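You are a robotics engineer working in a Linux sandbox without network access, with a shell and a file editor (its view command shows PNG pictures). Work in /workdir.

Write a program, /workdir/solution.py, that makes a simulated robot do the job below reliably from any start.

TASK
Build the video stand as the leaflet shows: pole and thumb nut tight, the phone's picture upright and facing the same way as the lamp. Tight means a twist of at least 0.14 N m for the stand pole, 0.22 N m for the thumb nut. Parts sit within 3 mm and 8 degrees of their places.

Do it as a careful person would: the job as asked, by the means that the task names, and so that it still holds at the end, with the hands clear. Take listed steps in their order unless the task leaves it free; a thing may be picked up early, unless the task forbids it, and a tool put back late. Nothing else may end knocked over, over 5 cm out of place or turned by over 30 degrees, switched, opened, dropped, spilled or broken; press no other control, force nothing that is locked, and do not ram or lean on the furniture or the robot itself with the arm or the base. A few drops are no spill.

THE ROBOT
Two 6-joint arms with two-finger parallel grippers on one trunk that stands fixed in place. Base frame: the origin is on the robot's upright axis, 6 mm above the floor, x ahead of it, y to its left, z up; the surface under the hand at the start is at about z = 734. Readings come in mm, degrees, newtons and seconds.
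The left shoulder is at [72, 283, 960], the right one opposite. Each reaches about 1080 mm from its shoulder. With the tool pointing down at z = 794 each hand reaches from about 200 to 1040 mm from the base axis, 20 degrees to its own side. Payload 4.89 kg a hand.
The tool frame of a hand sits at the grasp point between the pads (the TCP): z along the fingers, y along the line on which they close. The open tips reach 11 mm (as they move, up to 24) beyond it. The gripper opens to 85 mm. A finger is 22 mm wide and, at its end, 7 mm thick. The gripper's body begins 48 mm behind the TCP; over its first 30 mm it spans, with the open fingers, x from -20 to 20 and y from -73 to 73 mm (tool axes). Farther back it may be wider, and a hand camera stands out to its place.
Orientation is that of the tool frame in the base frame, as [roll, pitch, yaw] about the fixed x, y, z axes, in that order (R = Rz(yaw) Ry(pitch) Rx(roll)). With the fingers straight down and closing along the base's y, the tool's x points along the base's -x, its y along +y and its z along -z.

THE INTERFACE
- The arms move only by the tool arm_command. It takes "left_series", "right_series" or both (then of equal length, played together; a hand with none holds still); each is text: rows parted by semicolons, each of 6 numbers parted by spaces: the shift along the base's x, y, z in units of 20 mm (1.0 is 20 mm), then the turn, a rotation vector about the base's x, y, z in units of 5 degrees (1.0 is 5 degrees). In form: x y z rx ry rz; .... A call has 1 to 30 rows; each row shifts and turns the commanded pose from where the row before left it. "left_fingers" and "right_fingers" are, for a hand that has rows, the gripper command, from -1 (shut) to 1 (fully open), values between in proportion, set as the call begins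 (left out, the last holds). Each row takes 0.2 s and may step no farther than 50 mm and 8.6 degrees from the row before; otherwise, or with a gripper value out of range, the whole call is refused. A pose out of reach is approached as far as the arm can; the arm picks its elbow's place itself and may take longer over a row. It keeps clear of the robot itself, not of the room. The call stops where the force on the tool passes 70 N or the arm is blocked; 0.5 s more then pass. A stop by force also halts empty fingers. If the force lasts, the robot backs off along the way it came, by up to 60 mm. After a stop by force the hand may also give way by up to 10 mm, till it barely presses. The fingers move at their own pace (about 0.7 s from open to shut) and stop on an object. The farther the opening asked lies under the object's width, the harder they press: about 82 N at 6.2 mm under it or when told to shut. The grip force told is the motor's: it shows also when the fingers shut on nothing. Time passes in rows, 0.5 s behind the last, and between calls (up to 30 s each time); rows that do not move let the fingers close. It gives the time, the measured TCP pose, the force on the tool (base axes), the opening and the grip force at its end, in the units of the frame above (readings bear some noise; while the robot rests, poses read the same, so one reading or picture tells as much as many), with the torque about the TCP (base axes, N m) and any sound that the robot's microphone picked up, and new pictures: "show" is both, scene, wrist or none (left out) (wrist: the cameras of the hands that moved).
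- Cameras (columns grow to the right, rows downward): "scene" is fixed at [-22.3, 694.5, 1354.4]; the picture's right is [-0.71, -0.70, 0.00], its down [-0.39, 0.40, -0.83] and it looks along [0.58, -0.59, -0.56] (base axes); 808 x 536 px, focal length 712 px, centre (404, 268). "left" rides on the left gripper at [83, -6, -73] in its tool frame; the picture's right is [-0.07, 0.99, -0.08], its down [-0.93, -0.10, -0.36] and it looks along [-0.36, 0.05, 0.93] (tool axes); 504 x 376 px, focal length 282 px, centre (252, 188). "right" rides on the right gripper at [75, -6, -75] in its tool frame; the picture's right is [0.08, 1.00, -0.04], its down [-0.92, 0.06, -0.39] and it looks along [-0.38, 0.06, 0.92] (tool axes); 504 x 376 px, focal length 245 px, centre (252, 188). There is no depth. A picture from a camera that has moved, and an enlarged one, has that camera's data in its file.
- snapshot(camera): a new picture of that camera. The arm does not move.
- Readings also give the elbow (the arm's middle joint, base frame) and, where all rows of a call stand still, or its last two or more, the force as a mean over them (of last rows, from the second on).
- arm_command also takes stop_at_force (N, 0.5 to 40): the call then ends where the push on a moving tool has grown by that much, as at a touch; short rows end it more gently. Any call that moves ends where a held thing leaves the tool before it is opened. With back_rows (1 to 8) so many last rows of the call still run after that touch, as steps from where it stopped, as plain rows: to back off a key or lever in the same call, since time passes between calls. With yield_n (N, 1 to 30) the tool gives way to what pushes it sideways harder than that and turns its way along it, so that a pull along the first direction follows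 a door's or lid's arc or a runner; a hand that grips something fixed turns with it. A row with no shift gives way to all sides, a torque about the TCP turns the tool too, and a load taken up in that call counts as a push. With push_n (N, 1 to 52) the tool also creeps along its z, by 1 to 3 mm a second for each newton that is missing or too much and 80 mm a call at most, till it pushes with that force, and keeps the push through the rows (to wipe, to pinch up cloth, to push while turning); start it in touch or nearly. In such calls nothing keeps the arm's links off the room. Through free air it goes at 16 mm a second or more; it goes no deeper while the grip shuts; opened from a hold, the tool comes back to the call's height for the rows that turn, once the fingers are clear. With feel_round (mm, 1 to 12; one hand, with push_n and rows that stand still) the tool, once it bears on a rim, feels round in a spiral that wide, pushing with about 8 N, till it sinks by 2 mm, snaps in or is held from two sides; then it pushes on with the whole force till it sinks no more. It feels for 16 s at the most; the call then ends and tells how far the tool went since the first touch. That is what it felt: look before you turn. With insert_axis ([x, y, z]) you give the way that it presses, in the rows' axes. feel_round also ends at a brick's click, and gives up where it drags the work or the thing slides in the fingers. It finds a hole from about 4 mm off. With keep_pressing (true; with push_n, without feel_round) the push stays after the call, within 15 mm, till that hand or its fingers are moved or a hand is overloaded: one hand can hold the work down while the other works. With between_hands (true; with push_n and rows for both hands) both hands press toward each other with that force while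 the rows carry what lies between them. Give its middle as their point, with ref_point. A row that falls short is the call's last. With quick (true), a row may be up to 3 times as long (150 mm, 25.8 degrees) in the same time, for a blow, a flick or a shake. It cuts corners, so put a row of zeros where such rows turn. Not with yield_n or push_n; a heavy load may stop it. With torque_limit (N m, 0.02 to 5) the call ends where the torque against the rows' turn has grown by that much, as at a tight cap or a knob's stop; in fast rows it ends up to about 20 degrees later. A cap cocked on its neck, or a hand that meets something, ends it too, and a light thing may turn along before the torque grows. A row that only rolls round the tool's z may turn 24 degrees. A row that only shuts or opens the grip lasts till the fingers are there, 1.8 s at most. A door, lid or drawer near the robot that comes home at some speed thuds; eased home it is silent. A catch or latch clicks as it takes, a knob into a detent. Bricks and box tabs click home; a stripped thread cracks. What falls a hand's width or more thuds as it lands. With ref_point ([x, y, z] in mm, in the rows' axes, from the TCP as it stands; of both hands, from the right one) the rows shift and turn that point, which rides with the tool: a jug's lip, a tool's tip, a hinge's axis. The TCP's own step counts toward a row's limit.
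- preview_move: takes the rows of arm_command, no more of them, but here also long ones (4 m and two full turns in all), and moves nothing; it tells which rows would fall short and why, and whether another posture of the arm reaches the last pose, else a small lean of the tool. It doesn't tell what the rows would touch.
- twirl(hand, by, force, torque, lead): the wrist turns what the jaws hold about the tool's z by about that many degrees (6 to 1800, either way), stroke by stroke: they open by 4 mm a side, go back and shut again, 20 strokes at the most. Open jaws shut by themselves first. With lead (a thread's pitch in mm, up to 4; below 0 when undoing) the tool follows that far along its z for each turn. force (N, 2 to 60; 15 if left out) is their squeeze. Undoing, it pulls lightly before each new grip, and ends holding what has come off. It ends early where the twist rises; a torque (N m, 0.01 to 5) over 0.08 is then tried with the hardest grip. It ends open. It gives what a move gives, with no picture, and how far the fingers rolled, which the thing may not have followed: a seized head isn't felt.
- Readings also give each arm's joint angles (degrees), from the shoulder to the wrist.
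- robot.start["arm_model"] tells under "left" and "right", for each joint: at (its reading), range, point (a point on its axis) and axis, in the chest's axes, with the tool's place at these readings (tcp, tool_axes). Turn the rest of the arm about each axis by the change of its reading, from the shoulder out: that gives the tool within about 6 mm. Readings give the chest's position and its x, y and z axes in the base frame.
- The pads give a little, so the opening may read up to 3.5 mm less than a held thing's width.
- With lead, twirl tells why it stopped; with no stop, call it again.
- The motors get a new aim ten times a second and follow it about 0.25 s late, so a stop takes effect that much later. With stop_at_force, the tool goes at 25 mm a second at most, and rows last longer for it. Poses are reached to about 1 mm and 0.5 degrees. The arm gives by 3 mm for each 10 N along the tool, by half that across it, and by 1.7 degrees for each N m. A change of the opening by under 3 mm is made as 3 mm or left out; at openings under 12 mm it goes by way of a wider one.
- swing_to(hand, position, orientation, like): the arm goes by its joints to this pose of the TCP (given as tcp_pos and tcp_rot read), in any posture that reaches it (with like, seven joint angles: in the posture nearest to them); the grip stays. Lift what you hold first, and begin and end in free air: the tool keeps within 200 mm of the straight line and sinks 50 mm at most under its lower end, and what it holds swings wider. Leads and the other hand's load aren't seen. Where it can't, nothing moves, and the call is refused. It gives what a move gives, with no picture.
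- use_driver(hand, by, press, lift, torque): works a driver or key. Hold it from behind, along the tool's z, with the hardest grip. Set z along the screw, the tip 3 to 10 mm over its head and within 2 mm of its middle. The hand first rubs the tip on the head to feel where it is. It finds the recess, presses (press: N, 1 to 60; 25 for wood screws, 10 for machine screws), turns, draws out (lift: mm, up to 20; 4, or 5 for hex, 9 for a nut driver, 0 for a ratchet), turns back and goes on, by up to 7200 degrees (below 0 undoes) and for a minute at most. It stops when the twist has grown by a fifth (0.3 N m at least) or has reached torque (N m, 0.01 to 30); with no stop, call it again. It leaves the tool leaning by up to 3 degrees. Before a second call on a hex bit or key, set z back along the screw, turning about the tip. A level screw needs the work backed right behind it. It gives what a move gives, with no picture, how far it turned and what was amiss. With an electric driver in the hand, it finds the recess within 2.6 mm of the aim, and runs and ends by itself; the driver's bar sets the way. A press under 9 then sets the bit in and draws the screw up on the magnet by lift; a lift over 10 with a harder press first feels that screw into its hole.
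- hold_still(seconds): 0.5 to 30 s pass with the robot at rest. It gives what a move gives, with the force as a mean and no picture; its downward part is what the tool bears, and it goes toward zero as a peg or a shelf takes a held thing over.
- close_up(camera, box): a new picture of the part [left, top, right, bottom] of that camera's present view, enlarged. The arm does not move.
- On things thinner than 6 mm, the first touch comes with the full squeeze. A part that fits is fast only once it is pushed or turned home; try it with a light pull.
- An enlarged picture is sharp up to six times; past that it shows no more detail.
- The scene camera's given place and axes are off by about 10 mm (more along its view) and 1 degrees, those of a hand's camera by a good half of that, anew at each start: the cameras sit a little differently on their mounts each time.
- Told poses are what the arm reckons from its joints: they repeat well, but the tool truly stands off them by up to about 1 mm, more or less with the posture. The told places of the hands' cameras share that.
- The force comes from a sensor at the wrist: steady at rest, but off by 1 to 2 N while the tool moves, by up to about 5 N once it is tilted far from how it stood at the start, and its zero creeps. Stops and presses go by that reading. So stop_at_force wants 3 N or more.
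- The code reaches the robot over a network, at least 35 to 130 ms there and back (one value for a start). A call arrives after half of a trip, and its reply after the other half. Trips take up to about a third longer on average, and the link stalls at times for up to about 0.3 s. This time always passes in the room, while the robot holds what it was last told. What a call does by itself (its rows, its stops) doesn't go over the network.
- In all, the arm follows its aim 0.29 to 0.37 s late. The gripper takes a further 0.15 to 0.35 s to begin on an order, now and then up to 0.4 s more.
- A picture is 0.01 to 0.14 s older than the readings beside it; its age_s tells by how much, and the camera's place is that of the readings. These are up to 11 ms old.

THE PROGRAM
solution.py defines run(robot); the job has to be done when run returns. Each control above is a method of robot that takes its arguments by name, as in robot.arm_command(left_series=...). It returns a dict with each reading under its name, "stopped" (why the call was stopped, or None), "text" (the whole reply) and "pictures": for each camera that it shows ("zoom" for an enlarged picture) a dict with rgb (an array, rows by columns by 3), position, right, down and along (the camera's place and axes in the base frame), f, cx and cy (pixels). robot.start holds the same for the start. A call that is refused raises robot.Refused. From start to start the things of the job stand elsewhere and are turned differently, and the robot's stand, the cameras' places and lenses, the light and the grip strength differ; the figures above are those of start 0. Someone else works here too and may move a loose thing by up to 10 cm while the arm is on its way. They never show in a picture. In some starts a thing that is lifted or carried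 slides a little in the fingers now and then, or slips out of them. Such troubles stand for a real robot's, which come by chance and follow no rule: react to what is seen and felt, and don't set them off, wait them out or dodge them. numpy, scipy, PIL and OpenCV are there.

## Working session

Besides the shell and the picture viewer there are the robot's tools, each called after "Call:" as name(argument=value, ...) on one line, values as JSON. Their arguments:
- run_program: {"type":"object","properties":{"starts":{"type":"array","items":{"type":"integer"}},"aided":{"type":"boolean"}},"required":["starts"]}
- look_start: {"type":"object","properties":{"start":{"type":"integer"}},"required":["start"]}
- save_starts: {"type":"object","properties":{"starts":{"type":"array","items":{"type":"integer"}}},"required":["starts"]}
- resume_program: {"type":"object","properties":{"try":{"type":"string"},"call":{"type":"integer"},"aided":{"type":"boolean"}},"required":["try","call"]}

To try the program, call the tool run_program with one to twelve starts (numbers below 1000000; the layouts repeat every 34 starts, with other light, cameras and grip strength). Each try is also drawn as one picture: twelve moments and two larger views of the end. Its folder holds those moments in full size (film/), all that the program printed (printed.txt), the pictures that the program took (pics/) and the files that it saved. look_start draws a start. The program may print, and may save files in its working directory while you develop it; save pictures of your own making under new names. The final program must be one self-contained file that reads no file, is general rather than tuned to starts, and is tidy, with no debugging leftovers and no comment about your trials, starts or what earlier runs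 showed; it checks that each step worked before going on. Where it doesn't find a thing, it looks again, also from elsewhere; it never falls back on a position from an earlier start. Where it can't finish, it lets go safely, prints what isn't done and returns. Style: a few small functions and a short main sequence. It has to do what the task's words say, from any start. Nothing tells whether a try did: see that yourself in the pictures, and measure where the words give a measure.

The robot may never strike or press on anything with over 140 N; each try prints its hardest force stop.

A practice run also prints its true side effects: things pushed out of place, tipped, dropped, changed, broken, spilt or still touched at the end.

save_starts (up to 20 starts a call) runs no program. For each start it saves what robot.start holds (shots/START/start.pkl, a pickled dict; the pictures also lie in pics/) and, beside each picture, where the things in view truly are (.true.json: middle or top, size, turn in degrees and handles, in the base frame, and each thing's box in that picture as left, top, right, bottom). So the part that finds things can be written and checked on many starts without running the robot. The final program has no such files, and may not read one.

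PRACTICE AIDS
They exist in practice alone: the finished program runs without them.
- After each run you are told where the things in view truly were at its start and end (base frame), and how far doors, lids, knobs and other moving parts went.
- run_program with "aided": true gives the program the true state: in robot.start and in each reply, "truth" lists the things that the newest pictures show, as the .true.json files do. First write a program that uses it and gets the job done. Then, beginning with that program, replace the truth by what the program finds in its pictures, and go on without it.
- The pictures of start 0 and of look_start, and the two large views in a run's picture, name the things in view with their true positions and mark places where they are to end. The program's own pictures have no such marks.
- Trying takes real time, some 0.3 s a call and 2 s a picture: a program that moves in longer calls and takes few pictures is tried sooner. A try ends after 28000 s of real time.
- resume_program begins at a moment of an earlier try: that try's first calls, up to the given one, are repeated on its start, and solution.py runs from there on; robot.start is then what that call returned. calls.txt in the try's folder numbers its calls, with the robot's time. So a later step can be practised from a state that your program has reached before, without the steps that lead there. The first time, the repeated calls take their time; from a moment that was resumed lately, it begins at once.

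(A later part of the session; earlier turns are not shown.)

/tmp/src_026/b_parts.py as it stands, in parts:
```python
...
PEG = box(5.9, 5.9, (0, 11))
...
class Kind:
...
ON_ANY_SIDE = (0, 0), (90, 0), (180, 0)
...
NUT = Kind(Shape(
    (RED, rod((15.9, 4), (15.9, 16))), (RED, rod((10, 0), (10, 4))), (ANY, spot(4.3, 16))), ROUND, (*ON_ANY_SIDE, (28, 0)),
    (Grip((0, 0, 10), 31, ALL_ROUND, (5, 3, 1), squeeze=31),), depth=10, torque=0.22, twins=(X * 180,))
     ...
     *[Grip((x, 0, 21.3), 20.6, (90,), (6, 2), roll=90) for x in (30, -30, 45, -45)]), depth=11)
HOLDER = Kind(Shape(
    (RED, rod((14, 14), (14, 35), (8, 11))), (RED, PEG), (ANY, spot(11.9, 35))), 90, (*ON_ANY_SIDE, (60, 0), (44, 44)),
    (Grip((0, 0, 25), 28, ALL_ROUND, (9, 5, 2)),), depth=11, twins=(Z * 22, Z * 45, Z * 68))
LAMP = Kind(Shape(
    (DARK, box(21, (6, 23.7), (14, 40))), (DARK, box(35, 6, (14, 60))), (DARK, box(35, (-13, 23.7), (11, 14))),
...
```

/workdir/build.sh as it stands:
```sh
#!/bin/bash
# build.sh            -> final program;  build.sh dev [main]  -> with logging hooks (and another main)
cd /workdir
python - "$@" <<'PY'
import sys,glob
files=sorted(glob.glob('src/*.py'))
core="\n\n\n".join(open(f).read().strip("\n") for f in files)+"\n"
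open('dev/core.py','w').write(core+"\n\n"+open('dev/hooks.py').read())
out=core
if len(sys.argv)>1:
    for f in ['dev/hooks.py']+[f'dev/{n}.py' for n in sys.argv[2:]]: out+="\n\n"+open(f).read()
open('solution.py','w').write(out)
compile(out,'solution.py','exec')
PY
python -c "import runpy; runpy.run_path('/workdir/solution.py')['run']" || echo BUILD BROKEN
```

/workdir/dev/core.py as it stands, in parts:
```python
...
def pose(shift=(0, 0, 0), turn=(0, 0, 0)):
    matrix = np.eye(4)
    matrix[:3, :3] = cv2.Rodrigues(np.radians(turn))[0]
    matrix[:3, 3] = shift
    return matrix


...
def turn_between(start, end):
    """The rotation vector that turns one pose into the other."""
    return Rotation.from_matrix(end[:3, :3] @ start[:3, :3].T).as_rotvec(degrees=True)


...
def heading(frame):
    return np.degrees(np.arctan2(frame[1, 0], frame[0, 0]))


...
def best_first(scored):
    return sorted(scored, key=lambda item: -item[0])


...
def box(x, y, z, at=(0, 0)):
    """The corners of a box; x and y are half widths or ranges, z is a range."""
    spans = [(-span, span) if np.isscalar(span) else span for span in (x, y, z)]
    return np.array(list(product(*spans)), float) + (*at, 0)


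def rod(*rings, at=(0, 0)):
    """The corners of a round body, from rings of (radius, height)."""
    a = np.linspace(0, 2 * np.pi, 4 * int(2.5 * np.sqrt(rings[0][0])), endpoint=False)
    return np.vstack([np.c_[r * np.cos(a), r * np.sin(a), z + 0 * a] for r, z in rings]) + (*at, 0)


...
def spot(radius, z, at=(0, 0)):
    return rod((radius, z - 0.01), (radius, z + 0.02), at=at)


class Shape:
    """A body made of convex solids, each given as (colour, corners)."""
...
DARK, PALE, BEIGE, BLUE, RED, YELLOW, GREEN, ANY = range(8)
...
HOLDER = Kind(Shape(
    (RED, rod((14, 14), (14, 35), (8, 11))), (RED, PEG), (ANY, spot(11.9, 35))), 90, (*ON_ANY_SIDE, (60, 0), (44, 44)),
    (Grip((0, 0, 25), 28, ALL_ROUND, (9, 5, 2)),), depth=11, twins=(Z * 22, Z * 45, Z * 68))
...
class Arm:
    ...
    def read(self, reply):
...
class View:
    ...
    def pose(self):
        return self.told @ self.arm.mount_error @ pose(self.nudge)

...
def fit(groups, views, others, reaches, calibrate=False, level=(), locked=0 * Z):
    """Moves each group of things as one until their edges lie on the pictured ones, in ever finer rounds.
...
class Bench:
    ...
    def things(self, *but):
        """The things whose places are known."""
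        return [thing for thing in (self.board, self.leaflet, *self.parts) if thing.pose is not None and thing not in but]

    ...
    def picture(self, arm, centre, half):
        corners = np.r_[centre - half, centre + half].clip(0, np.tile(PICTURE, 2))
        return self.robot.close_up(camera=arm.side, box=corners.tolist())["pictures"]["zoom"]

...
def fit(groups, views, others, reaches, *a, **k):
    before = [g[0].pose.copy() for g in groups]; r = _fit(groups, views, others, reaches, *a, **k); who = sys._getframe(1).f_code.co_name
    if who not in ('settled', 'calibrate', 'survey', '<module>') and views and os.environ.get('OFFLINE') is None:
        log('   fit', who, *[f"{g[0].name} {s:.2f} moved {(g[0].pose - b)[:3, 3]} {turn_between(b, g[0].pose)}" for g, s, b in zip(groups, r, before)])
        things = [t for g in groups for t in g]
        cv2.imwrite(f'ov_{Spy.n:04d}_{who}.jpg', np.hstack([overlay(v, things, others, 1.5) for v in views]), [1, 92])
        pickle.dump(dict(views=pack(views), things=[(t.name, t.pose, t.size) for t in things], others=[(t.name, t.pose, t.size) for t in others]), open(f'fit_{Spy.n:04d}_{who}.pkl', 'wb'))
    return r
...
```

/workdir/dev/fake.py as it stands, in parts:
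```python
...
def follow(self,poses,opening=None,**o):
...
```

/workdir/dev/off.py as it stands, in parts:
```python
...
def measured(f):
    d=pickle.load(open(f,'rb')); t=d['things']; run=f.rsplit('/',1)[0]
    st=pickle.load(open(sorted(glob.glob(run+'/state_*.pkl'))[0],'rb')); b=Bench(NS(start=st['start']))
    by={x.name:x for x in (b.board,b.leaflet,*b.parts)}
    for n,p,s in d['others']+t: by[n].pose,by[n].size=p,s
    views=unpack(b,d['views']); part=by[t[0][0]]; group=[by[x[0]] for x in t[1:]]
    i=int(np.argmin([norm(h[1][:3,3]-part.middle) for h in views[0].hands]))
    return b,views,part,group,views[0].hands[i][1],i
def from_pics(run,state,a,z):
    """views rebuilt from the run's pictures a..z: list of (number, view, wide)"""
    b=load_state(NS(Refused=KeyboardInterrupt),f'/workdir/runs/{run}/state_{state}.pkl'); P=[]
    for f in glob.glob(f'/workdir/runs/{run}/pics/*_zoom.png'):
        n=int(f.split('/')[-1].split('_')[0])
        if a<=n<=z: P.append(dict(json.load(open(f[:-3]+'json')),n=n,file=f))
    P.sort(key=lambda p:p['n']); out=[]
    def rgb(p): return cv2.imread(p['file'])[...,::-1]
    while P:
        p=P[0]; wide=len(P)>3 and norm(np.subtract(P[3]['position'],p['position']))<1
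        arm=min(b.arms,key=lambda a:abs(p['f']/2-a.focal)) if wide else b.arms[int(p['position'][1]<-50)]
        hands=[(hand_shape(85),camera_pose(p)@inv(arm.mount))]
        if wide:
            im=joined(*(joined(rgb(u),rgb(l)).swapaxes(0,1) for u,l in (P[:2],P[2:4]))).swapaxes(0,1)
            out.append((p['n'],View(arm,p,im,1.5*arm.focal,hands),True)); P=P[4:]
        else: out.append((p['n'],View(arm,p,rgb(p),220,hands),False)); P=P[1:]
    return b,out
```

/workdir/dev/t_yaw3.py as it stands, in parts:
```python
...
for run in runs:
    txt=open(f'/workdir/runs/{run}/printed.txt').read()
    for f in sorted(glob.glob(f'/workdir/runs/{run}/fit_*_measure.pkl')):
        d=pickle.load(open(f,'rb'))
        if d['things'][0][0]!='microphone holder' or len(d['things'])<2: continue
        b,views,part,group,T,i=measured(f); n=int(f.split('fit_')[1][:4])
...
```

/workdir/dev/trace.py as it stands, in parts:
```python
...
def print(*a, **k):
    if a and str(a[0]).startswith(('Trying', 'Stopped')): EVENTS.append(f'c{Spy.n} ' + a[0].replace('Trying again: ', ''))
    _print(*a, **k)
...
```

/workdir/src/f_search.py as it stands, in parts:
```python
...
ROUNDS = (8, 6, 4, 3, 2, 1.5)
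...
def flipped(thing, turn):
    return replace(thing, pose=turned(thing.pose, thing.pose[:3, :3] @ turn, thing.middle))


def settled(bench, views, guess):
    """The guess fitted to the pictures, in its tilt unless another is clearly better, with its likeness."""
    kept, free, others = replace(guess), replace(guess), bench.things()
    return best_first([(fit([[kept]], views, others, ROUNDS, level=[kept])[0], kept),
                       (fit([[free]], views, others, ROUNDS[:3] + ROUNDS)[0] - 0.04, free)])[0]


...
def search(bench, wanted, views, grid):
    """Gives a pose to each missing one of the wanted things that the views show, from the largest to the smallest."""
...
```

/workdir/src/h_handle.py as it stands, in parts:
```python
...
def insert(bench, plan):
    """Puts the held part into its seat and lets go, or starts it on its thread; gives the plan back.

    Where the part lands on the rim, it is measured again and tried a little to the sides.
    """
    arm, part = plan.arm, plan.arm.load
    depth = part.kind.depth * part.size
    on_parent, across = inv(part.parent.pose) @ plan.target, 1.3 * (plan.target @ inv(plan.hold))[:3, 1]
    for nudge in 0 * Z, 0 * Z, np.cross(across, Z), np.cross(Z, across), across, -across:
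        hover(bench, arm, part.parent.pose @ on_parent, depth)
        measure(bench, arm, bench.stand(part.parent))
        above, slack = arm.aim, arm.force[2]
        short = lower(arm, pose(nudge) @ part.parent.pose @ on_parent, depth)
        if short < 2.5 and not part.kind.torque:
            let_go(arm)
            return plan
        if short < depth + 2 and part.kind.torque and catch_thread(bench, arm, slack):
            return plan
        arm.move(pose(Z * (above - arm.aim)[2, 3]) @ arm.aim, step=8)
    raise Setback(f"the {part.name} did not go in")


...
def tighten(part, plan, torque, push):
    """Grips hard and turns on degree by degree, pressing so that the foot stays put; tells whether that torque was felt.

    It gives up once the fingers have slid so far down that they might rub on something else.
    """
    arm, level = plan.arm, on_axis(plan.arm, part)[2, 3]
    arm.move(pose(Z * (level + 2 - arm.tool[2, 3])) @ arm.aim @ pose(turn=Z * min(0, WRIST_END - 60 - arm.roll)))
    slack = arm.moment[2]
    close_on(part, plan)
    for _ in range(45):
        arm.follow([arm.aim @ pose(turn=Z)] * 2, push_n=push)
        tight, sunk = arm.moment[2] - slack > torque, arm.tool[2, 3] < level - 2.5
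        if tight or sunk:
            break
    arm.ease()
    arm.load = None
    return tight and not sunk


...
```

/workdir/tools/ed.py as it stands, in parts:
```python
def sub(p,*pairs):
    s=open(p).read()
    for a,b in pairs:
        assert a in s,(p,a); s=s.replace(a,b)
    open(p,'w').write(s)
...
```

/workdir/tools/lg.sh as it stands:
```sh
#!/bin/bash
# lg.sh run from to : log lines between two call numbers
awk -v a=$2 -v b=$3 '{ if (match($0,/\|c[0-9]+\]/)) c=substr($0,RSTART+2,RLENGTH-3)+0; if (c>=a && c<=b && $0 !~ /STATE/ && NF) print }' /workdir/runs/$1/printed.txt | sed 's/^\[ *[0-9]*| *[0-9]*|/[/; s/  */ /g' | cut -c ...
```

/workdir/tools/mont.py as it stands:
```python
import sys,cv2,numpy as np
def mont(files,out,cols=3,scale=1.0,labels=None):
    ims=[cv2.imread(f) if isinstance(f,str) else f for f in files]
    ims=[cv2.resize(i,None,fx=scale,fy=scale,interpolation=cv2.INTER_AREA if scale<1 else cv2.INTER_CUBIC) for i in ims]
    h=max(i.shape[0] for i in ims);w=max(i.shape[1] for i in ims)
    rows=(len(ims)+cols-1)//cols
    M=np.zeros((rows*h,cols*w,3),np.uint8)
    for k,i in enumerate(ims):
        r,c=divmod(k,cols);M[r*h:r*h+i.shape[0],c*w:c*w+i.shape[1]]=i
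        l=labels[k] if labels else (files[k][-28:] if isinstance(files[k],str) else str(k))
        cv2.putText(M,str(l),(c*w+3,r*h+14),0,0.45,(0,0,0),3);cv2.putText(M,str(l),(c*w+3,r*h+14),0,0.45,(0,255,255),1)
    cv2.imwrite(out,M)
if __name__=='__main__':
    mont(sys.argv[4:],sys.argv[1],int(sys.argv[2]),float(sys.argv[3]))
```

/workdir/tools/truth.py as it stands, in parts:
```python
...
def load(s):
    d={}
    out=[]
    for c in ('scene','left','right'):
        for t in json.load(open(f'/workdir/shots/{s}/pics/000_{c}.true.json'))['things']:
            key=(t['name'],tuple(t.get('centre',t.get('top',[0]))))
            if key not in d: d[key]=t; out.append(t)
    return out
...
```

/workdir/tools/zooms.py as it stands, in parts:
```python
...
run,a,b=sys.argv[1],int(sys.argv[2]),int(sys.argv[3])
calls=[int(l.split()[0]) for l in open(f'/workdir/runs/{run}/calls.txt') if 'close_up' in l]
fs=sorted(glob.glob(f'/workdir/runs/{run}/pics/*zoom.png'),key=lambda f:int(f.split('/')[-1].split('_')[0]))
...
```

```bash
cd /workdir/dev && cat > t_yaw4.py <<'EOF'
from off import *
import re
runs='034_start14 030_start5 034_start15 034_start17 034_start13 030_start6 030_start7 030_start11 030_start12 028_start3 028_start10 028_start16 028_start21'.split()
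def kind(h,c,inner=True,z0=0):
    s=[(RED, rod((14, 14), (14, 35), (8, 11))), (RED, np.r_[box(h,h-c,(z0+c,11)),box(h-c,h,(z0+c,11)),box(h-c,h-c,(z0,11))] if c else box(h,h,(0,11))), (ANY, spot(11.9, 35))]
    if inner and c: s.append((RED,box(h-c/2,h-c/2,(z0+c,11))))
    return replace(HOLDER,shape=Shape(*s))
K={a:kind(*a) for a in [(5.9,0),(5.9,1,False),(5.9,1)]}
def pics_of(run,n):
    calls=[int(l.split()[0]) for l in open(f'/workdir/runs/{run}/calls.txt') if 'close_up' in l]
    nums=sorted(int(f.split('/')[-1].split('_')[0]) for f in glob.glob(f'/workdir/runs/{run}/pics/*_zoom.png'))
    k=calls.index(n); return nums[k-1],nums[k]
for run in runs:
    txt=open(f'/workdir/runs/{run}/printed.txt').read()
    m=re.search(r'\|c(\d+)\] +sight microphone holder 2 views \[(.*)\]',txt); n=int(m[1]); e=float(m[2].split()[3])
    b,V=from_pics(run,'microphone_holder',*pics_of(run,n)); views=[v for _,v,_ in V]; part=b.parts[7]; out=[]; ref=None
    for a,k in K.items():
        p=replace(part,kind=k); r=[settled(b,views,flipped(p,t)) for t in (0*Z,*k.twins)]; s,best=best_first(r)[0]
        if ref is None: ref=heading(best.pose)-e
        out.append(' '.join('%3d:%2d'%((heading(q.pose)-ref+45)%90-45,100*s) for s,q in best_first(r)))
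    print('%-12s'%run,' | '.join(out))
    f=next(f for f in sorted(glob.glob(f'/workdir/runs/{run}/fit_*_measure.pkl')) if pickle.load(open(f,'rb'))['things'][0][0]=='microphone holder')
    b,views,part,group,T,i=measured(f); out=[]
    for a,k in K.items():
        r=[]
        for y0 in (-24,-12,12,24):
            p=flipped(replace(part,kind=k),Z*y0)
            for _ in range(2): s,=fit([[p]],views,b.things(),ROUNDS[1:]+(1,1)*_,locked=np.cross(T[:3,1],part.pose[:3,2]))
            r.append('%3d:%2d'%(turn_between(part.pose,p.pose)[2],100*s))
        out.append(' '.join(r))
    print('   in hand  ',' | '.join(out))
EOF
python t_yaw4.py
```

```text
034_start14   -2:60  -2:59  -2:59 -18:58 |   0:64   1:64   0:63   0:60 |  -1:64  -1:63   1:63  -2:60
   in hand     0:57   0:56   0:56   0:56 |  -4:59  -4:59  -3:59  -1:59 |  -3:60  -3:60  -3:60  -2:60
030_start5    -4:55  -4:53  -3:53 -42:51 |   0:60   0:60   0:58  39:55 |   1:58   1:57   1:57 -44:52
   in hand     1:46   1:45   1:44   1:45 |  -5:47  -2:47   1:47   0:48 |  -1:48   0:50   4:48   6:50
034_start15   -5:69   0:69   5:67  36:64 |   0:73   0:73   0:73  40:68 |   1:72   0:72  -1:72  42:67
   in hand    -7:57   0:55   0:55  28:54 |  -1:60  -1:60  -1:61   0:60 |   0:61   0:61   0:60   0:60
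034_start17    5:38 -40:38 -29:38  35:37 |   6:39 -23:37 -34:36  28:36 |   3:38 -42:37  29:37 -22:37
   in hand     0:62   0:62   0:62   0:62 |  -3:62   0:64   8:62   8:61 |  -2:62   0:64   0:64  -1:61
034_start13    8:35  -1:34  17:33 -32:32 |   0:35   3:34  13:34 -37:33 |   7:35   0:35  22:32 -36:32
   in hand     0:53   0:54   0:54   0:54 | -12:60  -7:62  -6:62  -6:61 |  -4:60  -4:59  -4:59  -4:59
030_start6     0:58   0:58 -14:55   1:53 |   1:60   0:60  15:57 -28:55 |   1:60   2:60   2:60   0:57
   in hand     0:57   0:57   0:57   0:57 |   0:60   0:60   0:60   0:60 |   0:61   0:61   0:60   0:61
030_start7    -1:62   2:61   6:60 -43:57 |   2:65   4:64   4:64 -43:59 |   3:64   2:64   4:64 -41:58
   in hand   -23:55   0:57   0:57   0:57 |   0:62   0:62   0:62   0:62 |   0:62   0:62   0:62   0:62
030_start11    0:56   0:56   0:56 -20:52 |  -1:59  -1:59  18:54 -28:54 |  -1:59  -1:59   0:58  -5:54
   in hand     0:60   0:59   0:60   0:60 |  -3:61  -2:60  -2:61  -2:61 |  -4:60  -2:60  -2:60  -2:60
030_start12    0:50   0:49   0:49 -43:45 |   2:54   1:53   0:52 -41:48 |   1:54   1:53   0:52 -39:47
   in hand    -9:48  -8:47  12:45  17:45 |  -5:51  -2:51   5:49   5:50 |  -1:49   0:50   0:49   0:49
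028_start3    -1:57   0:57   0:57  39:53 |  -1:61  -1:61  -1:61  38:55 |  -1:60  -1:60   0:60  39:53
   in hand     0:60   0:60   0:60   0:59 |   0:61   0:62   0:61   0:61 |   0:61   0:61   0:62   0:62
028_start10    0:60   1:60   1:60 -43:53 |   0:63   2:62   2:62  42:57 |   2:63   2:63   1:62  43:57
   in hand    -1:57   0:57   0:57  24:55 | -10:58  -6:60  -6:60  29:56 |  -6:59  -6:59  -5:60  24:54
028_start16   -4:54  -1:53   5:52  44:49 |   2:57   0:57  -1:55  44:52 |   3:57   0:56  -1:55 -44:51
   in hand     2:53   2:53   6:54   6:53 |  -8:55  -1:56   0:55   0:56 |   0:56   0:56   0:56   1:56
028_start21    2:57   2:57   1:55  42:53 |   0:60   0:60   0:59 -40:52 |   0:60   0:60   0:58  42:52
   in hand     0:58   0:57   0:58   0:58 |  -1:60   0:60   0:60   0:59 |   0:60   0:60   0:60   0:59
```

```bash
cd /workdir && grep -h -E "Mz|tighten" runs/034_*/printed.txt runs/030_*/printed.txt | sed 's/^\[ *[0-9]*| *[0-9]*|/[/; s/  */ /g; s/ F \[.*//' | cut -c1-170
```

```text
[c158] tighten True 0.31 push 18 roll 88 d [ 1.4 -0.4 1.7]
[c158] Mz 11 11 11 13 12 12 14 14 16 16 15 16 15 16 16 33
[c268] tighten False 0.48 push 18 roll 33 d [-0.1 -1.5 -3.8]
[c268] Mz 14 13 16 16 14 10 13 5 5 3 1 -1 -7 -8 -10 4
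[c282] tighten False 0.44 push 26 roll 50 d [ 0.1 -2.5 -2.6]
[c282] Mz 1 13 9 15 16 23 29 28
[c298] tighten True 0.36 push 16 roll 59 d [-0.4 -2.7 0.9]
[c298] Mz 7 13 15 17 28 34 36 34 35 38
[c154] tighten True 0.31 push 18 roll 20 d [ 0.5 -0.7 2. ]
[c154] Mz 18 19 20 20 21 23 23 25 26 26 25 26 26 25 25 42
[c275] tighten True 0.48 push 18 roll 32 d [ 0.7 -1.4 2.1]
[c275] Mz 16 17 17 19 19 19 19 20 20 22 23 21 25 24 22 21 23 21 22 29 43 42 48 45 45 47 49 52
[c187] tighten True 0.31 push 18 roll 100 d [0.8 0.1 1.5]
[c187] Mz 12 13 12 14 14 14 13 15 14 13 52
[c326] tighten True 0.48 push 18 roll 2 d [ 0.6 0.1 -2. ]
[c326] Mz 2 5 3 0 1 -3 -7 -4 -9 7 11 13 15 13 11 14 14 14 14 21 22 22 26 28 29 32 30 32 33 36 35 37 37 40 41 40 43 49 43 48 45 54
[c191] tighten True 0.31 push 18 roll -11 d [-0.2 0.3 1.9]
[c191] Mz 15 15 16 16 17 16 21 19 20 24 23 22 24 24 25 24 25 47
[c323] tighten True 0.48 push 18 roll 18 d [ 1.3 -0.9 0.3]
[c323] Mz 16 16 15 17 16 17 19 20 19 19 17 14 13 10 6 -4 1 -12 -9 -4 11 17 20 23 21 20 23 20 21 21 34 39 39 43 42 40 44 50
[c167] tighten True 0.31 push 18 roll 115 d [0.6 0.2 2.4]
[c167] Mz 10 12 13 14 17 18 17 20 19 19 21 19 23 20 23 24 22 23 23 24 44
[c303] tighten True 0.48 push 18 roll 134 d [ 0.7 -0.5 0.1]
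[c303] Mz 15 18 19 18 17 20 21 21 17 19 22 23 20 21 24 24 21 22 26 25 25 26 26 29 32 30 30 31 36 35 38 39 38 43 38 47 42 45 46 48 48 49 48 50
[c153] tighten True 0.23 push 16 roll 44 d [-4.3 -2.2 2.1]
[c153] Mz 10 11 11 12 11 13 10 11 11 10 12 28
[c282] tighten True 0.36 push 16 roll 11 d [ 0.6 -1.1 -1.7]
[c282] Mz 4 1 4 -2 -2 -5 -6 -7 1 10 10 10 10 11 12 13 11 13 14 14 13 14 13 15 14 14 31 36 39 41
[c150] tighten True 0.23 push 16 roll -1 d [ 0.6 -0.1 2.1]
[c150] Mz 9 9 9 9 8 10 10 19 48
[c242] tighten True 0.36 push 16 roll 89 d [-0. 0.3 2.1]
[c242] Mz 18 45
[c162] tighten True 0.23 push 16 roll -3 d [0.1 0.3 2.4]
[c162] Mz 13 15 14 15 15 16 18 17 17 16 19 18 17 18 19 61
[c275] tighten True 0.36 push 16 roll 75 d [ 0.8 -0.3 2.3]
[c275] Mz 13 15 15 14 17 16 18 18 17 18 17 17 17 17 30 32 35 32 35 45
[c159] tighten True 0.23 push 16 roll 18 d [-1.2 0.8 1.8]
[c159] Mz 13 12 14 15 14 14 12 12 13 13 15 49
[c342] tighten True 0.36 push 16 roll -18 d [ 0.1 -0.4 2.4]
[c342] Mz 11 12 13 14 15 16 16 15 15 15 15 13 12 21 31 33 34 43
[c180] tighten True 0.23 push 16 roll -4 d [ 1.1 -1.5 1.9]
[c180] Mz 8 8 8 9 8 10 11 10 10 27
[c287] tighten True 0.36 push 16 roll 69 d [0.3 0.8 2.3]
[c287] Mz 11 17 24 32 30 34 32 35 37
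```

```bash
cd /workdir && cat tools/ed.py && python - <<'EOF'
import sys; sys.path.insert(0,'tools')
from ed import *
sub('src/b_parts.py',('''HOLDER = Kind(Shape(
    (RED, rod((14, 14), (14, 35), (8, 11))), (RED, PEG), (ANY, spot(11.9, 35))), 90, (*ON_ANY_SIDE, (60, 0), (44, 44)),
''','''HOLDER = Kind(Shape(
    (RED, rod((14, 14), (14, 35), (8, 11))), (ANY, spot(11.9, 35)), (RED, box(5.4, 5.4, (1, 11))),
    (RED, np.r_[box(5.9, 4.9, (1, 11)), box(4.9, 5.9, (1, 11)), box(4.9, 4.9, (0, 11))])), 90, (*ON_ANY_SIDE, (60, 0), (44, 44)),
'''))
sub('src/h_handle.py',('''    Where the part lands on the rim, it is measured again and tried a little to the sides.
''','''    Where the part lands on the rim, it is measured again and tried a little to the sides; the round holder, whose turn
    shows only at its peg, is tried a little turned instead.
'''),('''    on_parent, across = inv(part.parent.pose) @ plan.target, 1.3 * (plan.target @ inv(plan.hold))[:3, 1]
    for nudge in 0 * Z, 0 * Z, np.cross(across, Z), np.cross(Z, across), across, -across:
''','''    on_parent, across = inv(part.parent.pose) @ plan.target, 1.3 * plan.hold[1, :3]
    shifts = [pose(shift) for shift in (0 * Z, 0 * Z, np.cross(across, Z), np.cross(Z, across), across, -across)]
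    for nudge in [pose(turn=Z * turn) for turn in (0, 5, -5, 0, 10, -10)] if part.kind is HOLDER else shifts:
'''),('pose(nudge) @ part.parent.pose @ on_parent, depth)','part.parent.pose @ on_parent @ nudge, depth)'),
('turns on degree by degree','turns on in small steps'),
('WRIST_END - 60 - arm.roll','WRIST_END - 80 - arm.roll'),
('''    for _ in range(45):
        arm.follow([arm.aim @ pose(turn=Z)] * 2, push_n=push)''','''    for _ in range(36):
        arm.follow([arm.aim @ pose(turn=Z * (2 if part.kind is NUT else 1))] * 2, push_n=push)'''))
EOF
./build.sh dev trace && cat dev/par.sh && timeout 560 dev/par.sh fake.py 19 22 | tail -12
```

```text
def sub(p,*pairs):
    s=open(p).read()
    for a,b in pairs:
        assert a in s,(p,a); s=s.replace(a,b)
    open(p,'w').write(s)
def between(p,a,b,new):
    s=open(p).read(); i=s.index(a); j=s.index(b,i) if b else len(s)
    open(p,'w').write(s[:i]+new+s[j:])
#!/bin/bash
# par.sh script args... : splits the args over two processes
cd /workdir/dev; export OMP_NUM_THREADS=1 OPENBLAS_NUM_THREADS=1; s=$1; shift; a=(); b=(); i=0
for x in "$@"; do if (( i++ % 2 )); then b+=($x); else a+=($x); fi; done
python $s "${a[@]}" > /tmp/a.txt 2>&1 & python $s "${b[@]}" > /tmp/b.txt 2>&1; wait; cat /tmp/a.txt /tmp/b.txt
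    from t5 import *;b=loaded(22)[0];save_state(b,'tmp22');os.rename('state_tmp22.pkl','/workdir/dev/rec/state22.pkl')
    ^^^^^^^^^^^^^^^^
ModuleNotFoundError: No module named 't5'
Traceback (most recent call last):
  File "/workdir/dev/fake.py", line 67, in <module>
    b=layout(s); ROWS[0]=FAULT[0]=0; print(s,end=': ')
  File "/workdir/dev/fake.py", line 63, in layout
    return load_state(NS(Refused=KeyboardInterrupt),f)
  File "/workdir/dev/core.py", line 1762, in load_state
    d = pickle.load(open(path, 'rb')); robot.start = d['start']; bench = Bench(robot); Spy.n = d['call']
                    ~~~~^^^^^^^^^^^^
FileNotFoundError: [Errno 2] No such file or directory: '/workdir/dev/rec/state22.pkl'
```

```bash
cd /workdir && timeout 560 dev/par.sh fake.py 0 1 | tail -6 | cut -c1-250
```

```text
0: o lamp RELAY r19.3 3/45 l1.2 45/0; ophone r12.4 51/45; | faults 4
1: ffuser r3.1 3/0 DOWN l2.7 0/0; | faults 0
```

Call:
run_program(starts=[13,19,20,22,23], aided=true)

```text
start 13: the program ran to its end; ended at 1376 s after 650 calls; force stops 0; side effects: none; picture: runs/035_start13/film.png
truly, at the start (base frame, mm): stand foot middle [557.0, -3.0, 767.0], turned -72.0 degrees; cross bar middle [432.0, -3.0, 760.0], turned 84.0 degrees; riser middle [655.0, -40.0, 773.0], turned 52.0 degrees; riser middle [565.0, -92.0, 773.0], turned 116.0 degrees; phone cradle middle [554.0, 124.0, 769.0], turned 43.0 degrees; demo phone middle [625.0, -215.0, 785.0], turned 92.0 degrees; video lamp middle [408.0, 237.0, 783.0], turned -45.0 degrees; amber diffuser middle [428.0, -160.0, 781.0], turned -88.0 degrees; lamp battery middle [618.0, -118.0, 782.0], turned -92.0 degrees; microphone holder middle [352.0, -67.0, 759.0], turned 104.0 degrees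; microphone middle [596.0, -340.0, 774.0], turned -170.0 degrees; windscreen middle [712.0, -106.0, 760.0]; stand pole middle [708.0, 190.0, 755.0], turned 66.0 degrees; thumb nut middle [418.0, 162.0, 762.0], turned -60.0 degrees; beige work board middle [526.0, 5.0, 755.0], turned -88.0 degrees; video stand leaflet middle [856.0, 15.0, 875.0], turned -86.0 degrees
truly, at the end (base frame, mm): stand foot middle [558.0, -4.0, 767.0], turned -71.0 degrees; cross bar middle [549.0, 14.0, 834.0], turned -153.0 degrees; riser middle [445.0, 136.0, 773.0], turned -39.0 degrees; riser middle [614.0, -60.0, 764.0], turned 139.0 degrees; phone cradle middle [554.0, 124.0, 769.0], turned 43.0 degrees; demo phone middle [626.0, -215.0, 785.0], turned 92.0 degrees; video lamp middle [408.0, 237.0, 783.0], turned -46.0 degrees; amber diffuser middle [429.0, -161.0, 781.0], turned -88.0 degrees; lamp battery middle [510.0, -92.0, 782.0], turned 131.0 degrees; microphone holder middle [352.0, -67.0, 759.0], turned 104.0 degrees; microphone middle [596.0, -340.0, 774.0], turned -170.0 degrees; windscreen middle [712.0, -106.0, 760.0]; stand pole middle [558.0, -4.0, 810.0], turned 64.0 degrees; thumb nut middle [558.0, -4.0, 847.0], turned -16.0 degrees
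----------------------------------------------------------------------------------------------------------------------------------------------------------------------------------------------------------------------------------------------------------------------------------------------------------------------------------------------------------------------------------------------------------------------------------------------------------------------------------------------------------------------------------------------------------------------------------------------------------------------------------------------------------------------------------------------------------------------------------------------------------------------------------------------------------------------------------------------------------------------------------------------------------------------------------------------------------------------------------------------------------------------------------------------------------------------------------------------------------------------------------------------------------------------------------------------------------------------------------------------------------------------------------------------------------------------------------------------------------------------------------------------------------------------------------------------------------------------------------------------------
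[ 1650| 168|c650] VERDICT BAD ["lamp's riser", "microphone's riser", 'phone cradle', 'microphone holder', 'video lamp', 'microphone', 'amber diffuser', 'lamp battery', 'windscreen', 'demo phone', 'video lamp yaw', 'demo phone yaw'] | riser 136.4/90 riser 201.7/0 radle 116.3/0 older 226.7/0  lamp 361.1/0 phone 366.5/0 fuser 390.4/7 ttery 349.1/0 creen 263.8/0 phone 346.9/0 yaw 107 yaw -115 turns [-71.0, 64.0, -16.0] were [[-71.0, 64.0, -16.0]]
EVENTS c197 the cross bar is no longer where it was. c410 the lamp's riser slipped out of the fingers. c543 no grip on the lamp's riser is within reach. c555 no grip on the lamp's riser is within reach. c567 no grip on the lamp's riser is within reach. c579 no grip on the lamp's riser is within reach. c591 no grip on the lamp's riser is within reach. c603 no grip on the lamp's riser is within reach. c615 no grip on the lamp's riser is within reach. c627 no grip on the lamp's riser is within reach. c639 no grip on the lamp's riser is within reach. c645 Stopped: the lamp's riser could not be fitted. No

start 19: the program ran to its end; ended at 1618 s after 796 calls; force stops 0; side effects: none; picture: runs/035_start19/film.png
truly, at the start (base frame, mm): stand foot middle [671.0, -20.0, 767.0], turned -94.0 degrees; cross bar middle [507.0, 18.0, 759.0], turned 87.0 degrees; riser middle [837.0, 209.0, 761.0], turned -30.0 degrees; riser middle [420.0, -262.0, 773.0], turned -58.0 degrees; phone cradle middle [823.0, 278.0, 757.0], turned 170.0 degrees; demo phone middle [642.0, -244.0, 785.0], turned 85.0 degrees; video lamp middle [528.0, 371.0, 771.0], turned -108.0 degrees; amber diffuser middle [472.0, -163.0, 781.0], turned -99.0 degrees; lamp battery middle [648.0, -155.0, 782.0], turned -33.0 degrees;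 microphone holder middle [685.0, -273.0, 771.0], turned -47.0 degrees; microphone middle [608.0, -378.0, 774.0], turned -21.0 degrees; windscreen middle [436.0, -354.0, 759.0]; stand pole middle [785.0, 154.0, 766.0], turned -36.0 degrees; thumb nut middle [586.0, 167.0, 761.0], turned -145.0 degrees; beige work board middle [604.0, -14.0, 754.0], turned -99.0 degrees
truly, at the end (base frame, mm): stand foot middle [671.0, -21.0, 767.0], turned -86.0 degrees; cross bar middle [657.0, -6.0, 836.0], turned -134.0 degrees; riser middle [600.0, -96.0, 850.0], turned -44.0 degrees; riser middle [744.0, 55.0, 850.0], turned -44.0 degrees; phone cradle middle [637.0, 12.0, 846.0], turned -134.0 degrees; demo phone middle [637.0, 12.0, 880.0], turned -133.0 degrees; video lamp middle [747.0, 51.0, 888.0], turned -137.0 degrees; amber diffuser middle [737.0, 61.0, 903.0], turned -137.0 degrees; lamp battery middle [754.0, 44.0, 903.0], turned -136.0 degrees; microphone holder middle [599.0, -96.0, 876.0], turned -44.0 degrees; microphone middle [600.0, -96.0, 908.0], turned -22.0 degrees; windscreen middle [600.0, -96.0, 932.0]; stand pole middle [671.0, -21.0, 811.0], turned -86.0 degrees; thumb nut middle [671.0, -21.0, 850.0], turned 72.0 degrees
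indscreen 0.29 moved [-0.8 -0.1 -0.1] [-0.9  3.9  0.3] microphone 0.49 moved [ 0.1 -0.5  0.1] [0. 0. 0.]
The windscreen is in its place.
[ 2291| 190|c785] ===== demo phone
[ 2291| 190|c785] STATE demo_phone_again
[ 2304| 191|c791]    sight demo phone 2 views [ 0.5  0.4 -0.9 -0.4  0. ]
[ 2305| 191|c791]    fit sits demo phone 0.45 moved [-0.3  0.4 -0.5] [1.  0.8 0.2] phone cradle 0.48 moved [ 0.1 -0.2 -0.5] [-0.  -0.   0.1]
The demo phone is in its place.
The video stand is built.
------------------------------------------------------------------------------------------------------------------------------------------------------------------------------------------------------------------------------------------------------------------------------------------------------------------------------------------------------------------------------------------------------------------------------------------------------------------------------------------------------------------------------------------------------------------------------------------------------------------------------------------------------------------------------------------------------------------------------------------------------------------------------------------------------------------------------------------------------------------------------------------------------------------------------------------------------------------------------------------------------------------------------------------------------------------------------------------------------------------------------------------------------------------------------------------------------------------------------------------------------------------------------------------------------------------------------------------------------------------------------------------------------------------------------------------------------------------------------------------------------------------------------------------------------------------------------------------------------------------------------------------------------------------------------------------------------------------------------------------------------------------------------------------------------------------------------------------------------------------------
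[ 2318| 192|c796] VERDICT OK | yaw -3 yaw 1 turns [-86.0, -86.0, 72.0] were [[-86.0, -86.0, 72.0]]
EVENTS c597 the windscreen and its place don't look as they should. c771 the windscreen is no longer where it was.

start 20: the program ran to its end; ended at 1411 s after 711 calls; force stops 0; side effects: none; picture: runs/035_start20/film.png
truly, at the start (base frame, mm): stand foot middle [529.0, 131.0, 761.0], turned -87.0 degrees; cross bar middle [426.0, 77.0, 754.0], turned -73.0 degrees; riser middle [666.0, 1.0, 755.0], turned 154.0 degrees; riser middle [542.0, 241.0, 767.0], turned -101.0 degrees; phone cradle middle [407.0, 279.0, 763.0], turned 112.0 degrees; demo phone middle [620.0, -96.0, 778.0], turned 102.0 degrees; video lamp middle [632.0, 359.0, 764.0], turned -155.0 degrees; amber diffuser middle [424.0, -78.0, 774.0], turned -78.0 degrees; lamp battery middle [509.0, -104.0, 775.0], turned -55.0 degrees; microphone holder middle [716.0, -80.0, 753.0], turned 124.0 degrees; microphone middle [565.0, -246.0, 767.0], turned -48.0 degrees; windscreen middle [524.0, -149.0, 765.0]; stand pole middle [460.0, 507.0, 749.0], turned 132.0 degrees; thumb nut middle [628.0, 161.0, 747.0], turned 66.0 degrees; beige work board middle [489.0, 95.0, 749.0], turned -78.0 degrees; video stand leaflet middle [848.0, 204.0, 870.0], turned -82.0 degrees
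truly, at the end (base frame, mm): stand foot middle [526.0, 129.0, 761.0], turned -125.0 degrees; cross bar middle [507.0, 129.0, 825.0], turned -92.0 degrees; riser middle [523.0, 31.0, 838.0], turned 177.0 degrees; riser middle [530.0, 225.0, 838.0], turned 178.0 degrees; phone cradle middle [482.0, 130.0, 835.0], turned 87.0 degrees; demo phone middle [483.0, 129.0, 866.0], turned -93.0 degrees; video lamp middle [535.0, 225.0, 874.0], turned -92.0 degrees; amber diffuser middle [522.0, 226.0, 887.0], turned -92.0 degrees; lamp battery middle [545.0, 225.0, 888.0], turned -92.0 degrees; microphone holder middle [523.0, 31.0, 863.0], turned 86.0 degrees; microphone middle [522.0, 31.0, 892.0], turned -44.0 degrees; windscreen middle [522.0, 31.0, 915.0]; stand pole middle [526.0, 129.0, 802.0], turned -12.0 degrees; thumb nut middle [526.0, 129.0, 838.0], turned 53.0 degrees
-0.  -0.   0.   0. ]
[ 1917| 158|c700]    fit sits windscreen 0.49 moved [-0.4  0.7 -0.1] [ 3.3  1.8 -1.3] microphone 0.58 moved [-0.3  0.  -0.1] [ 0.  -0.  -0.1]
The windscreen is in its place.
[ 1918| 158|c700] ===== demo phone
[ 1918| 158|c700] STATE demo_phone_again
[ 1929| 159|c707]    sight demo phone 2 views [ 0.1  0.1 -0.7 -0.1  0. ]
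[ 1930| 159|c707]    fit sits demo phone 0.51 moved [-1.5  0.1 -0.2] [-0.1  1.9 -0.4] phone cradle 0.47 moved [ 0.8  0.2 -0.6] [ 0.   0.  -0.4]
The demo phone is in its place.
The video stand is built.
------------------------------------------------------------------------------------------------------------------------------------------------------------------------------------------------------------------------------------------------------------------------------------------------------------------------------------------------------------------------------------------------------------------------------------------------------------------------------------------------------------------------------------------------------------------------------------------------------------------------------------------------------------------------------------------------------------------------------------------------------------------------------------------------------------------------------------------------------------------------------------------------------------------------------------------------------------------------------------------------------------------------------------------------------------------------------------------------------------------------------------------------------------------------------------------------------------------------------------------------------------------------------------------------------------------------------------------------------------------------------------------------------------------------------------------------------------------------------------------------------------------------------------------------------------------------------------------------------------------------------------------------------------------------------------------------------------------------------------------------------------------------------------------------------------------------------------------------------------------------
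[ 1935| 160|c711] VERDICT OK | yaw 0 yaw -1 turns [-125.0, -12.0, 53.0] were [[-124.0, -12.0, 53.0]]
EVENTS c104 the left hand found no way to its goal.

start 22: the program ran to its end; ended at 1599 s after 765 calls; force stops 0; side effects: none; picture: runs/035_start22/film.png
truly, at the start (base frame, mm): stand foot middle [595.0, 80.0, 774.0], turned -101.0 degrees; cross bar middle [479.0, 60.0, 766.0], turned 101.0 degrees; riser middle [641.0, 198.0, 779.0], turned -54.0 degrees; riser middle [675.0, -122.0, 779.0], turned 87.0 degrees; phone cradle middle [734.0, 308.0, 764.0], turned -76.0 degrees; demo phone middle [619.0, -130.0, 790.0], turned 86.0 degrees; video lamp middle [615.0, 271.0, 789.0], turned -125.0 degrees; amber diffuser middle [448.0, -86.0, 787.0], turned -89.0 degrees; lamp battery middle [386.0, -95.0, 776.0], turned -8.0 degrees; microphone holder middle [463.0, -296.0, 766.0], turned 77.0 degrees; microphone middle [544.0, -304.0, 780.0], turned 60.0 degrees; windscreen middle [514.0, -91.0, 778.0]; stand pole middle [383.0, 296.0, 763.0], turned 76.0 degrees; thumb nut middle [509.0, 237.0, 768.0], turned 112.0 degrees
truly, at the end (base frame, mm): stand foot middle [596.0, 80.0, 774.0], turned -91.0 degrees; cross bar middle [586.0, 64.0, 838.0], turned -35.0 degrees; riser middle [678.0, 24.0, 852.0], turned -34.0 degrees; riser middle [516.0, 136.0, 852.0], turned 55.0 degrees; phone cradle middle [571.0, 43.0, 848.0], turned -34.0 degrees; demo phone middle [571.0, 43.0, 880.0], turned -34.0 degrees; video lamp middle [518.0, 139.0, 888.0], turned -35.0 degrees; amber diffuser middle [512.0, 129.0, 901.0], turned -35.0 degrees; lamp battery middle [524.0, 147.0, 902.0], turned -35.0 degrees; microphone holder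 middle [678.0, 24.0, 876.0], turned 53.0 degrees; microphone middle [678.0, 24.0, 906.0], turned 58.0 degrees; windscreen middle [678.0, 24.0, 930.0]; stand pole middle [596.0, 80.0, 815.0], turned 175.0 degrees; thumb nut middle [596.0, 80.0, 851.0], turned -13.0 degrees
sits windscreen 0.28 moved [-0.5 -0.3  0.1] [-1.6  1.9 -0.8] microphone 0.45 moved [0.9 0.3 0.4] [-0.   0.  -0.5]
The windscreen is in its place.
[ 2234| 209|c755] ===== demo phone
[ 2234| 209|c755] STATE demo_phone_again
[ 2249| 210|c761]    sight demo phone 2 views [-0.5 -0.1 -0.8 -0.2  0. ]
[ 2249| 210|c761]    fit sits demo phone 0.52 moved [-0.1 -0.1  0.1] [-0.1  0.3 -0.1] phone cradle 0.50 moved [-0.6 -1.4  0. ] [-0.  0.  1.]
The demo phone is in its place.
The video stand is built.
------------------------------------------------------------------------------------------------------------------------------------------------------------------------------------------------------------------------------------------------------------------------------------------------------------------------------------------------------------------------------------------------------------------------------------------------------------------------------------------------------------------------------------------------------------------------------------------------------------------------------------------------------------------------------------------------------------------------------------------------------------------------------------------------------------------------------------------------------------------------------------------------------------------------------------------------------------------------------------------------------------------------------------------------------------------------------------------------------------------------------------------------------------------------------------------------------------------------------------------------------------------------------------------------------------------------------------------------------------------------------------------------------------------------------------------------------------------------------------------------------------------------------------------------------------------------------------------------------------------------------------------------------------------------------------------------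------------------------------------------------------------------------------------------------------------------------------------------------------------------------
[ 2256| 211|c765] VERDICT OK | yaw 0 yaw 1 turns [-91.0, 175.0, -13.0] were [[-91.0, 175.0, -13.0]]
EVENTS c195 the cross bar slipped out of the fingers. c583 the amber diffuser is no longer where it was.

start 23: the program ran to its end; ended at 1505 s after 762 calls; force stops 0; side effects: none; picture: runs/035_start23/film.png
truly, at the start (base frame, mm): stand foot middle [569.0, -54.0, 759.0], turned -2.0 degrees; cross bar middle [431.0, -38.0, 751.0], turned 73.0 degrees; riser middle [674.0, -41.0, 764.0], turned 105.0 degrees; riser middle [618.0, -267.0, 764.0], turned 66.0 degrees; phone cradle middle [626.0, 72.0, 760.0], turned -20.0 degrees; demo phone middle [572.0, -303.0, 776.0], turned 77.0 degrees; video lamp middle [785.0, 201.0, 762.0], turned 154.0 degrees; amber diffuser middle [392.0, -195.0, 773.0], turned -103.0 degrees; lamp battery middle [613.0, -167.0, 773.0], turned 19.0 degrees; microphone holder middle [438.0, -239.0, 762.0], turned 144.0 degrees; microphone middle [425.0, -417.0, 765.0], turned 128.0 degrees; windscreen middle [607.0, -358.0, 763.0]; stand pole middle [395.0, 129.0, 746.0], turned -90.0 degrees; thumb nut middle [531.0, 258.0, 753.0], turned -114.0 degrees; video stand leaflet middle [837.0, -168.0, 866.0], turned -108.0 degrees; beige work board middle [534.0, -60.0, 746.0], turned -103.0 degrees
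truly, at the end (base frame, mm): stand foot middle [570.0, -54.0, 759.0], turned -4.0 degrees; cross bar middle [555.0, -70.0, 826.0], turned -41.0 degrees; riser middle [491.0, 13.0, 841.0], turned 139.0 degrees; riser middle [647.0, -121.0, 841.0], turned 48.0 degrees; phone cradle middle [538.0, -90.0, 837.0], turned -41.0 degrees; demo phone middle [539.0, -90.0, 870.0], turned -41.0 degrees; video lamp middle [494.0, 17.0, 878.0], turned -41.0 degrees; amber diffuser middle [486.0, 7.0, 893.0], turned 139.0 degrees; lamp battery middle [501.0, 25.0, 893.0], turned 139.0 degrees; microphone holder middle [647.0, -122.0, 866.0], turned 136.0 degrees; microphone middle [647.0, -122.0, 898.0], turned 127.0 degrees; windscreen middle [647.0, -122.0, 923.0]; thumb nut middle [570.0, -54.0, 840.0], turned 96.0 degrees
ht windscreen 2 views [ 0.2  1.2 -0.1  0.   0. ]
[ 2093| 167|c751]    fit sits windscreen 0.59 moved [-0.1  0.1 -0.1] [0.3 0.7 6.6] microphone 0.61 moved [ 0.6  0.6 -0.4] [ 0.  -0.  -0.8]
The windscreen is in its place.
[ 2093| 167|c751] ===== demo phone
[ 2093| 167|c751] STATE demo_phone_again
[ 2103| 168|c757]    sight demo phone 2 views [-0.4  1.   0.1  0.2  0. ]
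[ 2104| 168|c757]    fit sits demo phone 0.49 moved [-0.3 -0.7 -0.1] [-0.7  0.5 -0.1] phone cradle 0.52 moved [-1.  -1.8  0.4] [0. 0. 1.]
The demo phone is in its place.
The video stand is built.
------------------------------------------------------------------------------------------------------------------------------------------------------------------------------------------------------------------------------------------------------------------------------------------------------------------------------------------------------------------------------------------------------------------------------------------------------------------------------------------------------------------------------------------------------------------------------------------------------------------------------------------------------------------------------------------------------------------------------------------------------------------------------------------------------------------------------------------------------------------------------------------------------------------------------------------------------------------------------------------------------------------------------------------------------------------------------------------------------------------------------------------------------------------------------------------------------------------------------------------------------------------------------------------------------------------------------------------------------------------------------------------------------------------------------------------------------------------------------------------------------------------------------------------------------------------------------------------------------------------------------------------------------------------------------------------------------------------------------------------------------------------------------------------------------------------------------------------------------------------------
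[ 2115| 169|c762] VERDICT OK | yaw 0 yaw 0 turns [-4.0, 5.0, 96.0] were [[-4.0, 5.0, 96.0]]
EVENTS c496 the video lamp did not go in.
```

```bash
cd /workdir; tools/lg.sh 035_start13 365 556 170 | grep -v "fit worth"; ls runs/035_start13 | grep -E "ov_0[45]" | tr '\n' ' '
```

```text
[c365] < arm_command [] right hand out of reach, approached as far as the arm can: row 1 (row 1: the arm would meet the robot's body; short by 23.0 mm and 0.0 degrees)
[c367] < arm_command [] right hand out of reach, approached as far as the arm can: row 1 (row 1: the arm would meet the robot's body; short by 38.0 mm and 0.0 degrees)
[c369] < arm_command [] right hand out of reach, approached as far as the arm can: row 1 (row 1: the arm would meet the robot's body; short by 25.0 mm and 0.0 degrees)
[c371] < arm_command [] right hand out of reach, approached as far as the arm can: row 1 (row 1: the arm would meet the robot's body; short by 25.0 mm and 0.0 degrees)
[c373] < arm_command [] right hand out of reach, approached as far as the arm can: row 1 (row 1: the arm would meet the robot's body; short by 25.0 mm and 0.0 degrees)
[c375] < arm_command [] right hand out of reach, approached as far as the arm can: row 1 (row 1: the arm would meet the robot's body; short by 25.0 mm and 0.0 degrees)
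[c377] < arm_command [] right hand out of reach, approached as far as the arm can: row 2 (row 2: the arm would meet the robot's body; short by 29.0 mm and 8.0 degrees)
[c379] < arm_command [] right hand out of reach, approached as far as the arm can: row 1 (row 1: the arm would meet the robot's body; short by 25.0 mm and 0.0 degrees)
[c381] < arm_command [] right hand out of reach, approached as far as the arm can: row 1 (row 1: the arm would meet the robot's body; short by 37.0 mm and 0.0 degrees)
[c383] < arm_command [] right hand out of reach, approached as far as the arm can: row 1 (row 1: the arm would meet the robot's body; short by 25.0 mm and 0.0 degrees)
[c385] < arm_command [] right hand out of reach, approached as far as the arm can: row 1 (row 1: the arm would meet the robot's body; short by 25.0 mm and 0.0 degrees)
[c387] < arm_command [] right hand out of reach, approached as far as the arm can: row 1 (row 1: the arm would meet the robot's body; short by 25.0 mm and 0.0 degrees)
[c391] fit sits thumb nut 0.70 moved [-0. 1.4 -0. ] [ 0.6 0.1 -0.6] stand pole 0.57 moved [ 0. 0.7 -0. ] [0. 0. 0.]
The thumb nut is in its place.
[c391] ===== lamp's riser
[c397] sight lamp's riser 2 views [ 0. -0.4 1. -0.3 0. ]
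[c397] grasp lamp's riser right cost 1.3 w 19.2 lean 0/0 err [ 0. -0.4 1. -0.3 0. ]
[c402] fit grasp lamp's riser 0.70 moved [ 0. -0.1 -0.5] [-0. -0. -0.1]
[c408] held d [-0.9 0. 0.1] F [0.3, 0.8, 0.6] M [-0.14, 0.02, 0.0] open 19.2 34.3
[c410] < arm_command [] stopped in row 6 (right hand): the held thing left the tool; the commanded pose is now the measured one
Trying again: the lamp's riser slipped out of the fingers.
[c417] fit locate_bar cross bar 0.56 moved [ 0. -0.6 0.1] [ 0. -0. -0.]
[c425] sight lamp's riser 2 views LOST
[c425] sweep [ 25 125 -75]
[c471] sight lamp's riser 2 views [ 0.2 0.5 -0.3 0. 0. ]
[c477] sight microphone's riser 2 views [ 0.5 -0.2 0.9 -0.7 0. ]
[c478] grasp microphone's riser left cost 2.3 w 19.2 lean 15/15 err [ 0.5 -0.2 0.9 -0.7 0. ]
[c482] fit grasp microphone's riser 0.73 moved [ 0.3 0. -0.8] [ 0. -0. 0.3]
[c486] held d [ 0.5 -0.7 -0.5] F [0.4, -0.8, -0.2] M [0.1, 0.04, 0.05] open 19.2 44.7
[c487] set_down microphone's riser [444.6 135.9 753.7] tilt 0
[c493] fit measure microphone's riser 0.63 moved [ 0. 0.1 -0.1] [0.1 0.2 0.1]
[c496] lowered 1.4 d [ 0.3 -0.4 1.3] F [0.1, 0.0, 0.3] M [-0.02, -0.03, 0.04] open 19.2 44.8
[c504] sight lamp's riser 2 views [ 0.1 0.2 -0.1 0. 0. ]
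[c510] sight lamp battery 2 views [ 0.6 0.4 0.2 -0.3 0. ]
[c511] grasp lamp battery right cost 0.8 w 11.5 lean 0/0 err [ 0.6 0.4 0.2 -0.3 0. ]
[c515] fit grasp lamp battery 0.65 moved [-0.1 -0.3 0.3] [ 0. -0. 0.6]
[c521] held d [-0.3 0.5 -0.3] F [-0.2, 0.4, 1.4] M [-0.06, -0.02, 0.0] open 11.5 33.2
[c522] set_down lamp battery [510.6 -92.3 753.9] tilt 0
[c529] fit measure lamp battery 0.40 moved [-0. -0.4 2.2] [-1.2 -1.2 -1. ]
[c534] lowered 2.0 d [ 0. -0.2 2. ] F [0.0, 0.3, 0.5] M [-0.06, -0.02, 0.01] open 11.5 32.5
[c543] sight lamp's riser 2 views [0.1 0.2 0. 0. 0. ]
Trying again: no grip on the lamp's riser is within reach.
[c549] fit locate_bar cross bar 0.52 moved [ 0.4 0.2 -0.2] [ 0. -0. -0.]
[c555] sight lamp's riser 2 views [ 0.2 0.4 -0. 0. 0. ]
Trying again: no grip on the lamp's riser is within reach.
ov_0402_grasp.jpg ov_0417_locate_bar.jpg ov_0482_grasp.jpg ov_0493_measure.jpg ov_0493_worth.jpg ov_0515_grasp.jpg ov_0529_measure.jpg ov_0529_worth.jpg ov_0549_locate_bar.jpg ov_0561_locate_bar.jpg ov_0573_locate_bar.jpg ov_0585_locate_bar.jpg ov_0597_locate_bar.jpg 
```

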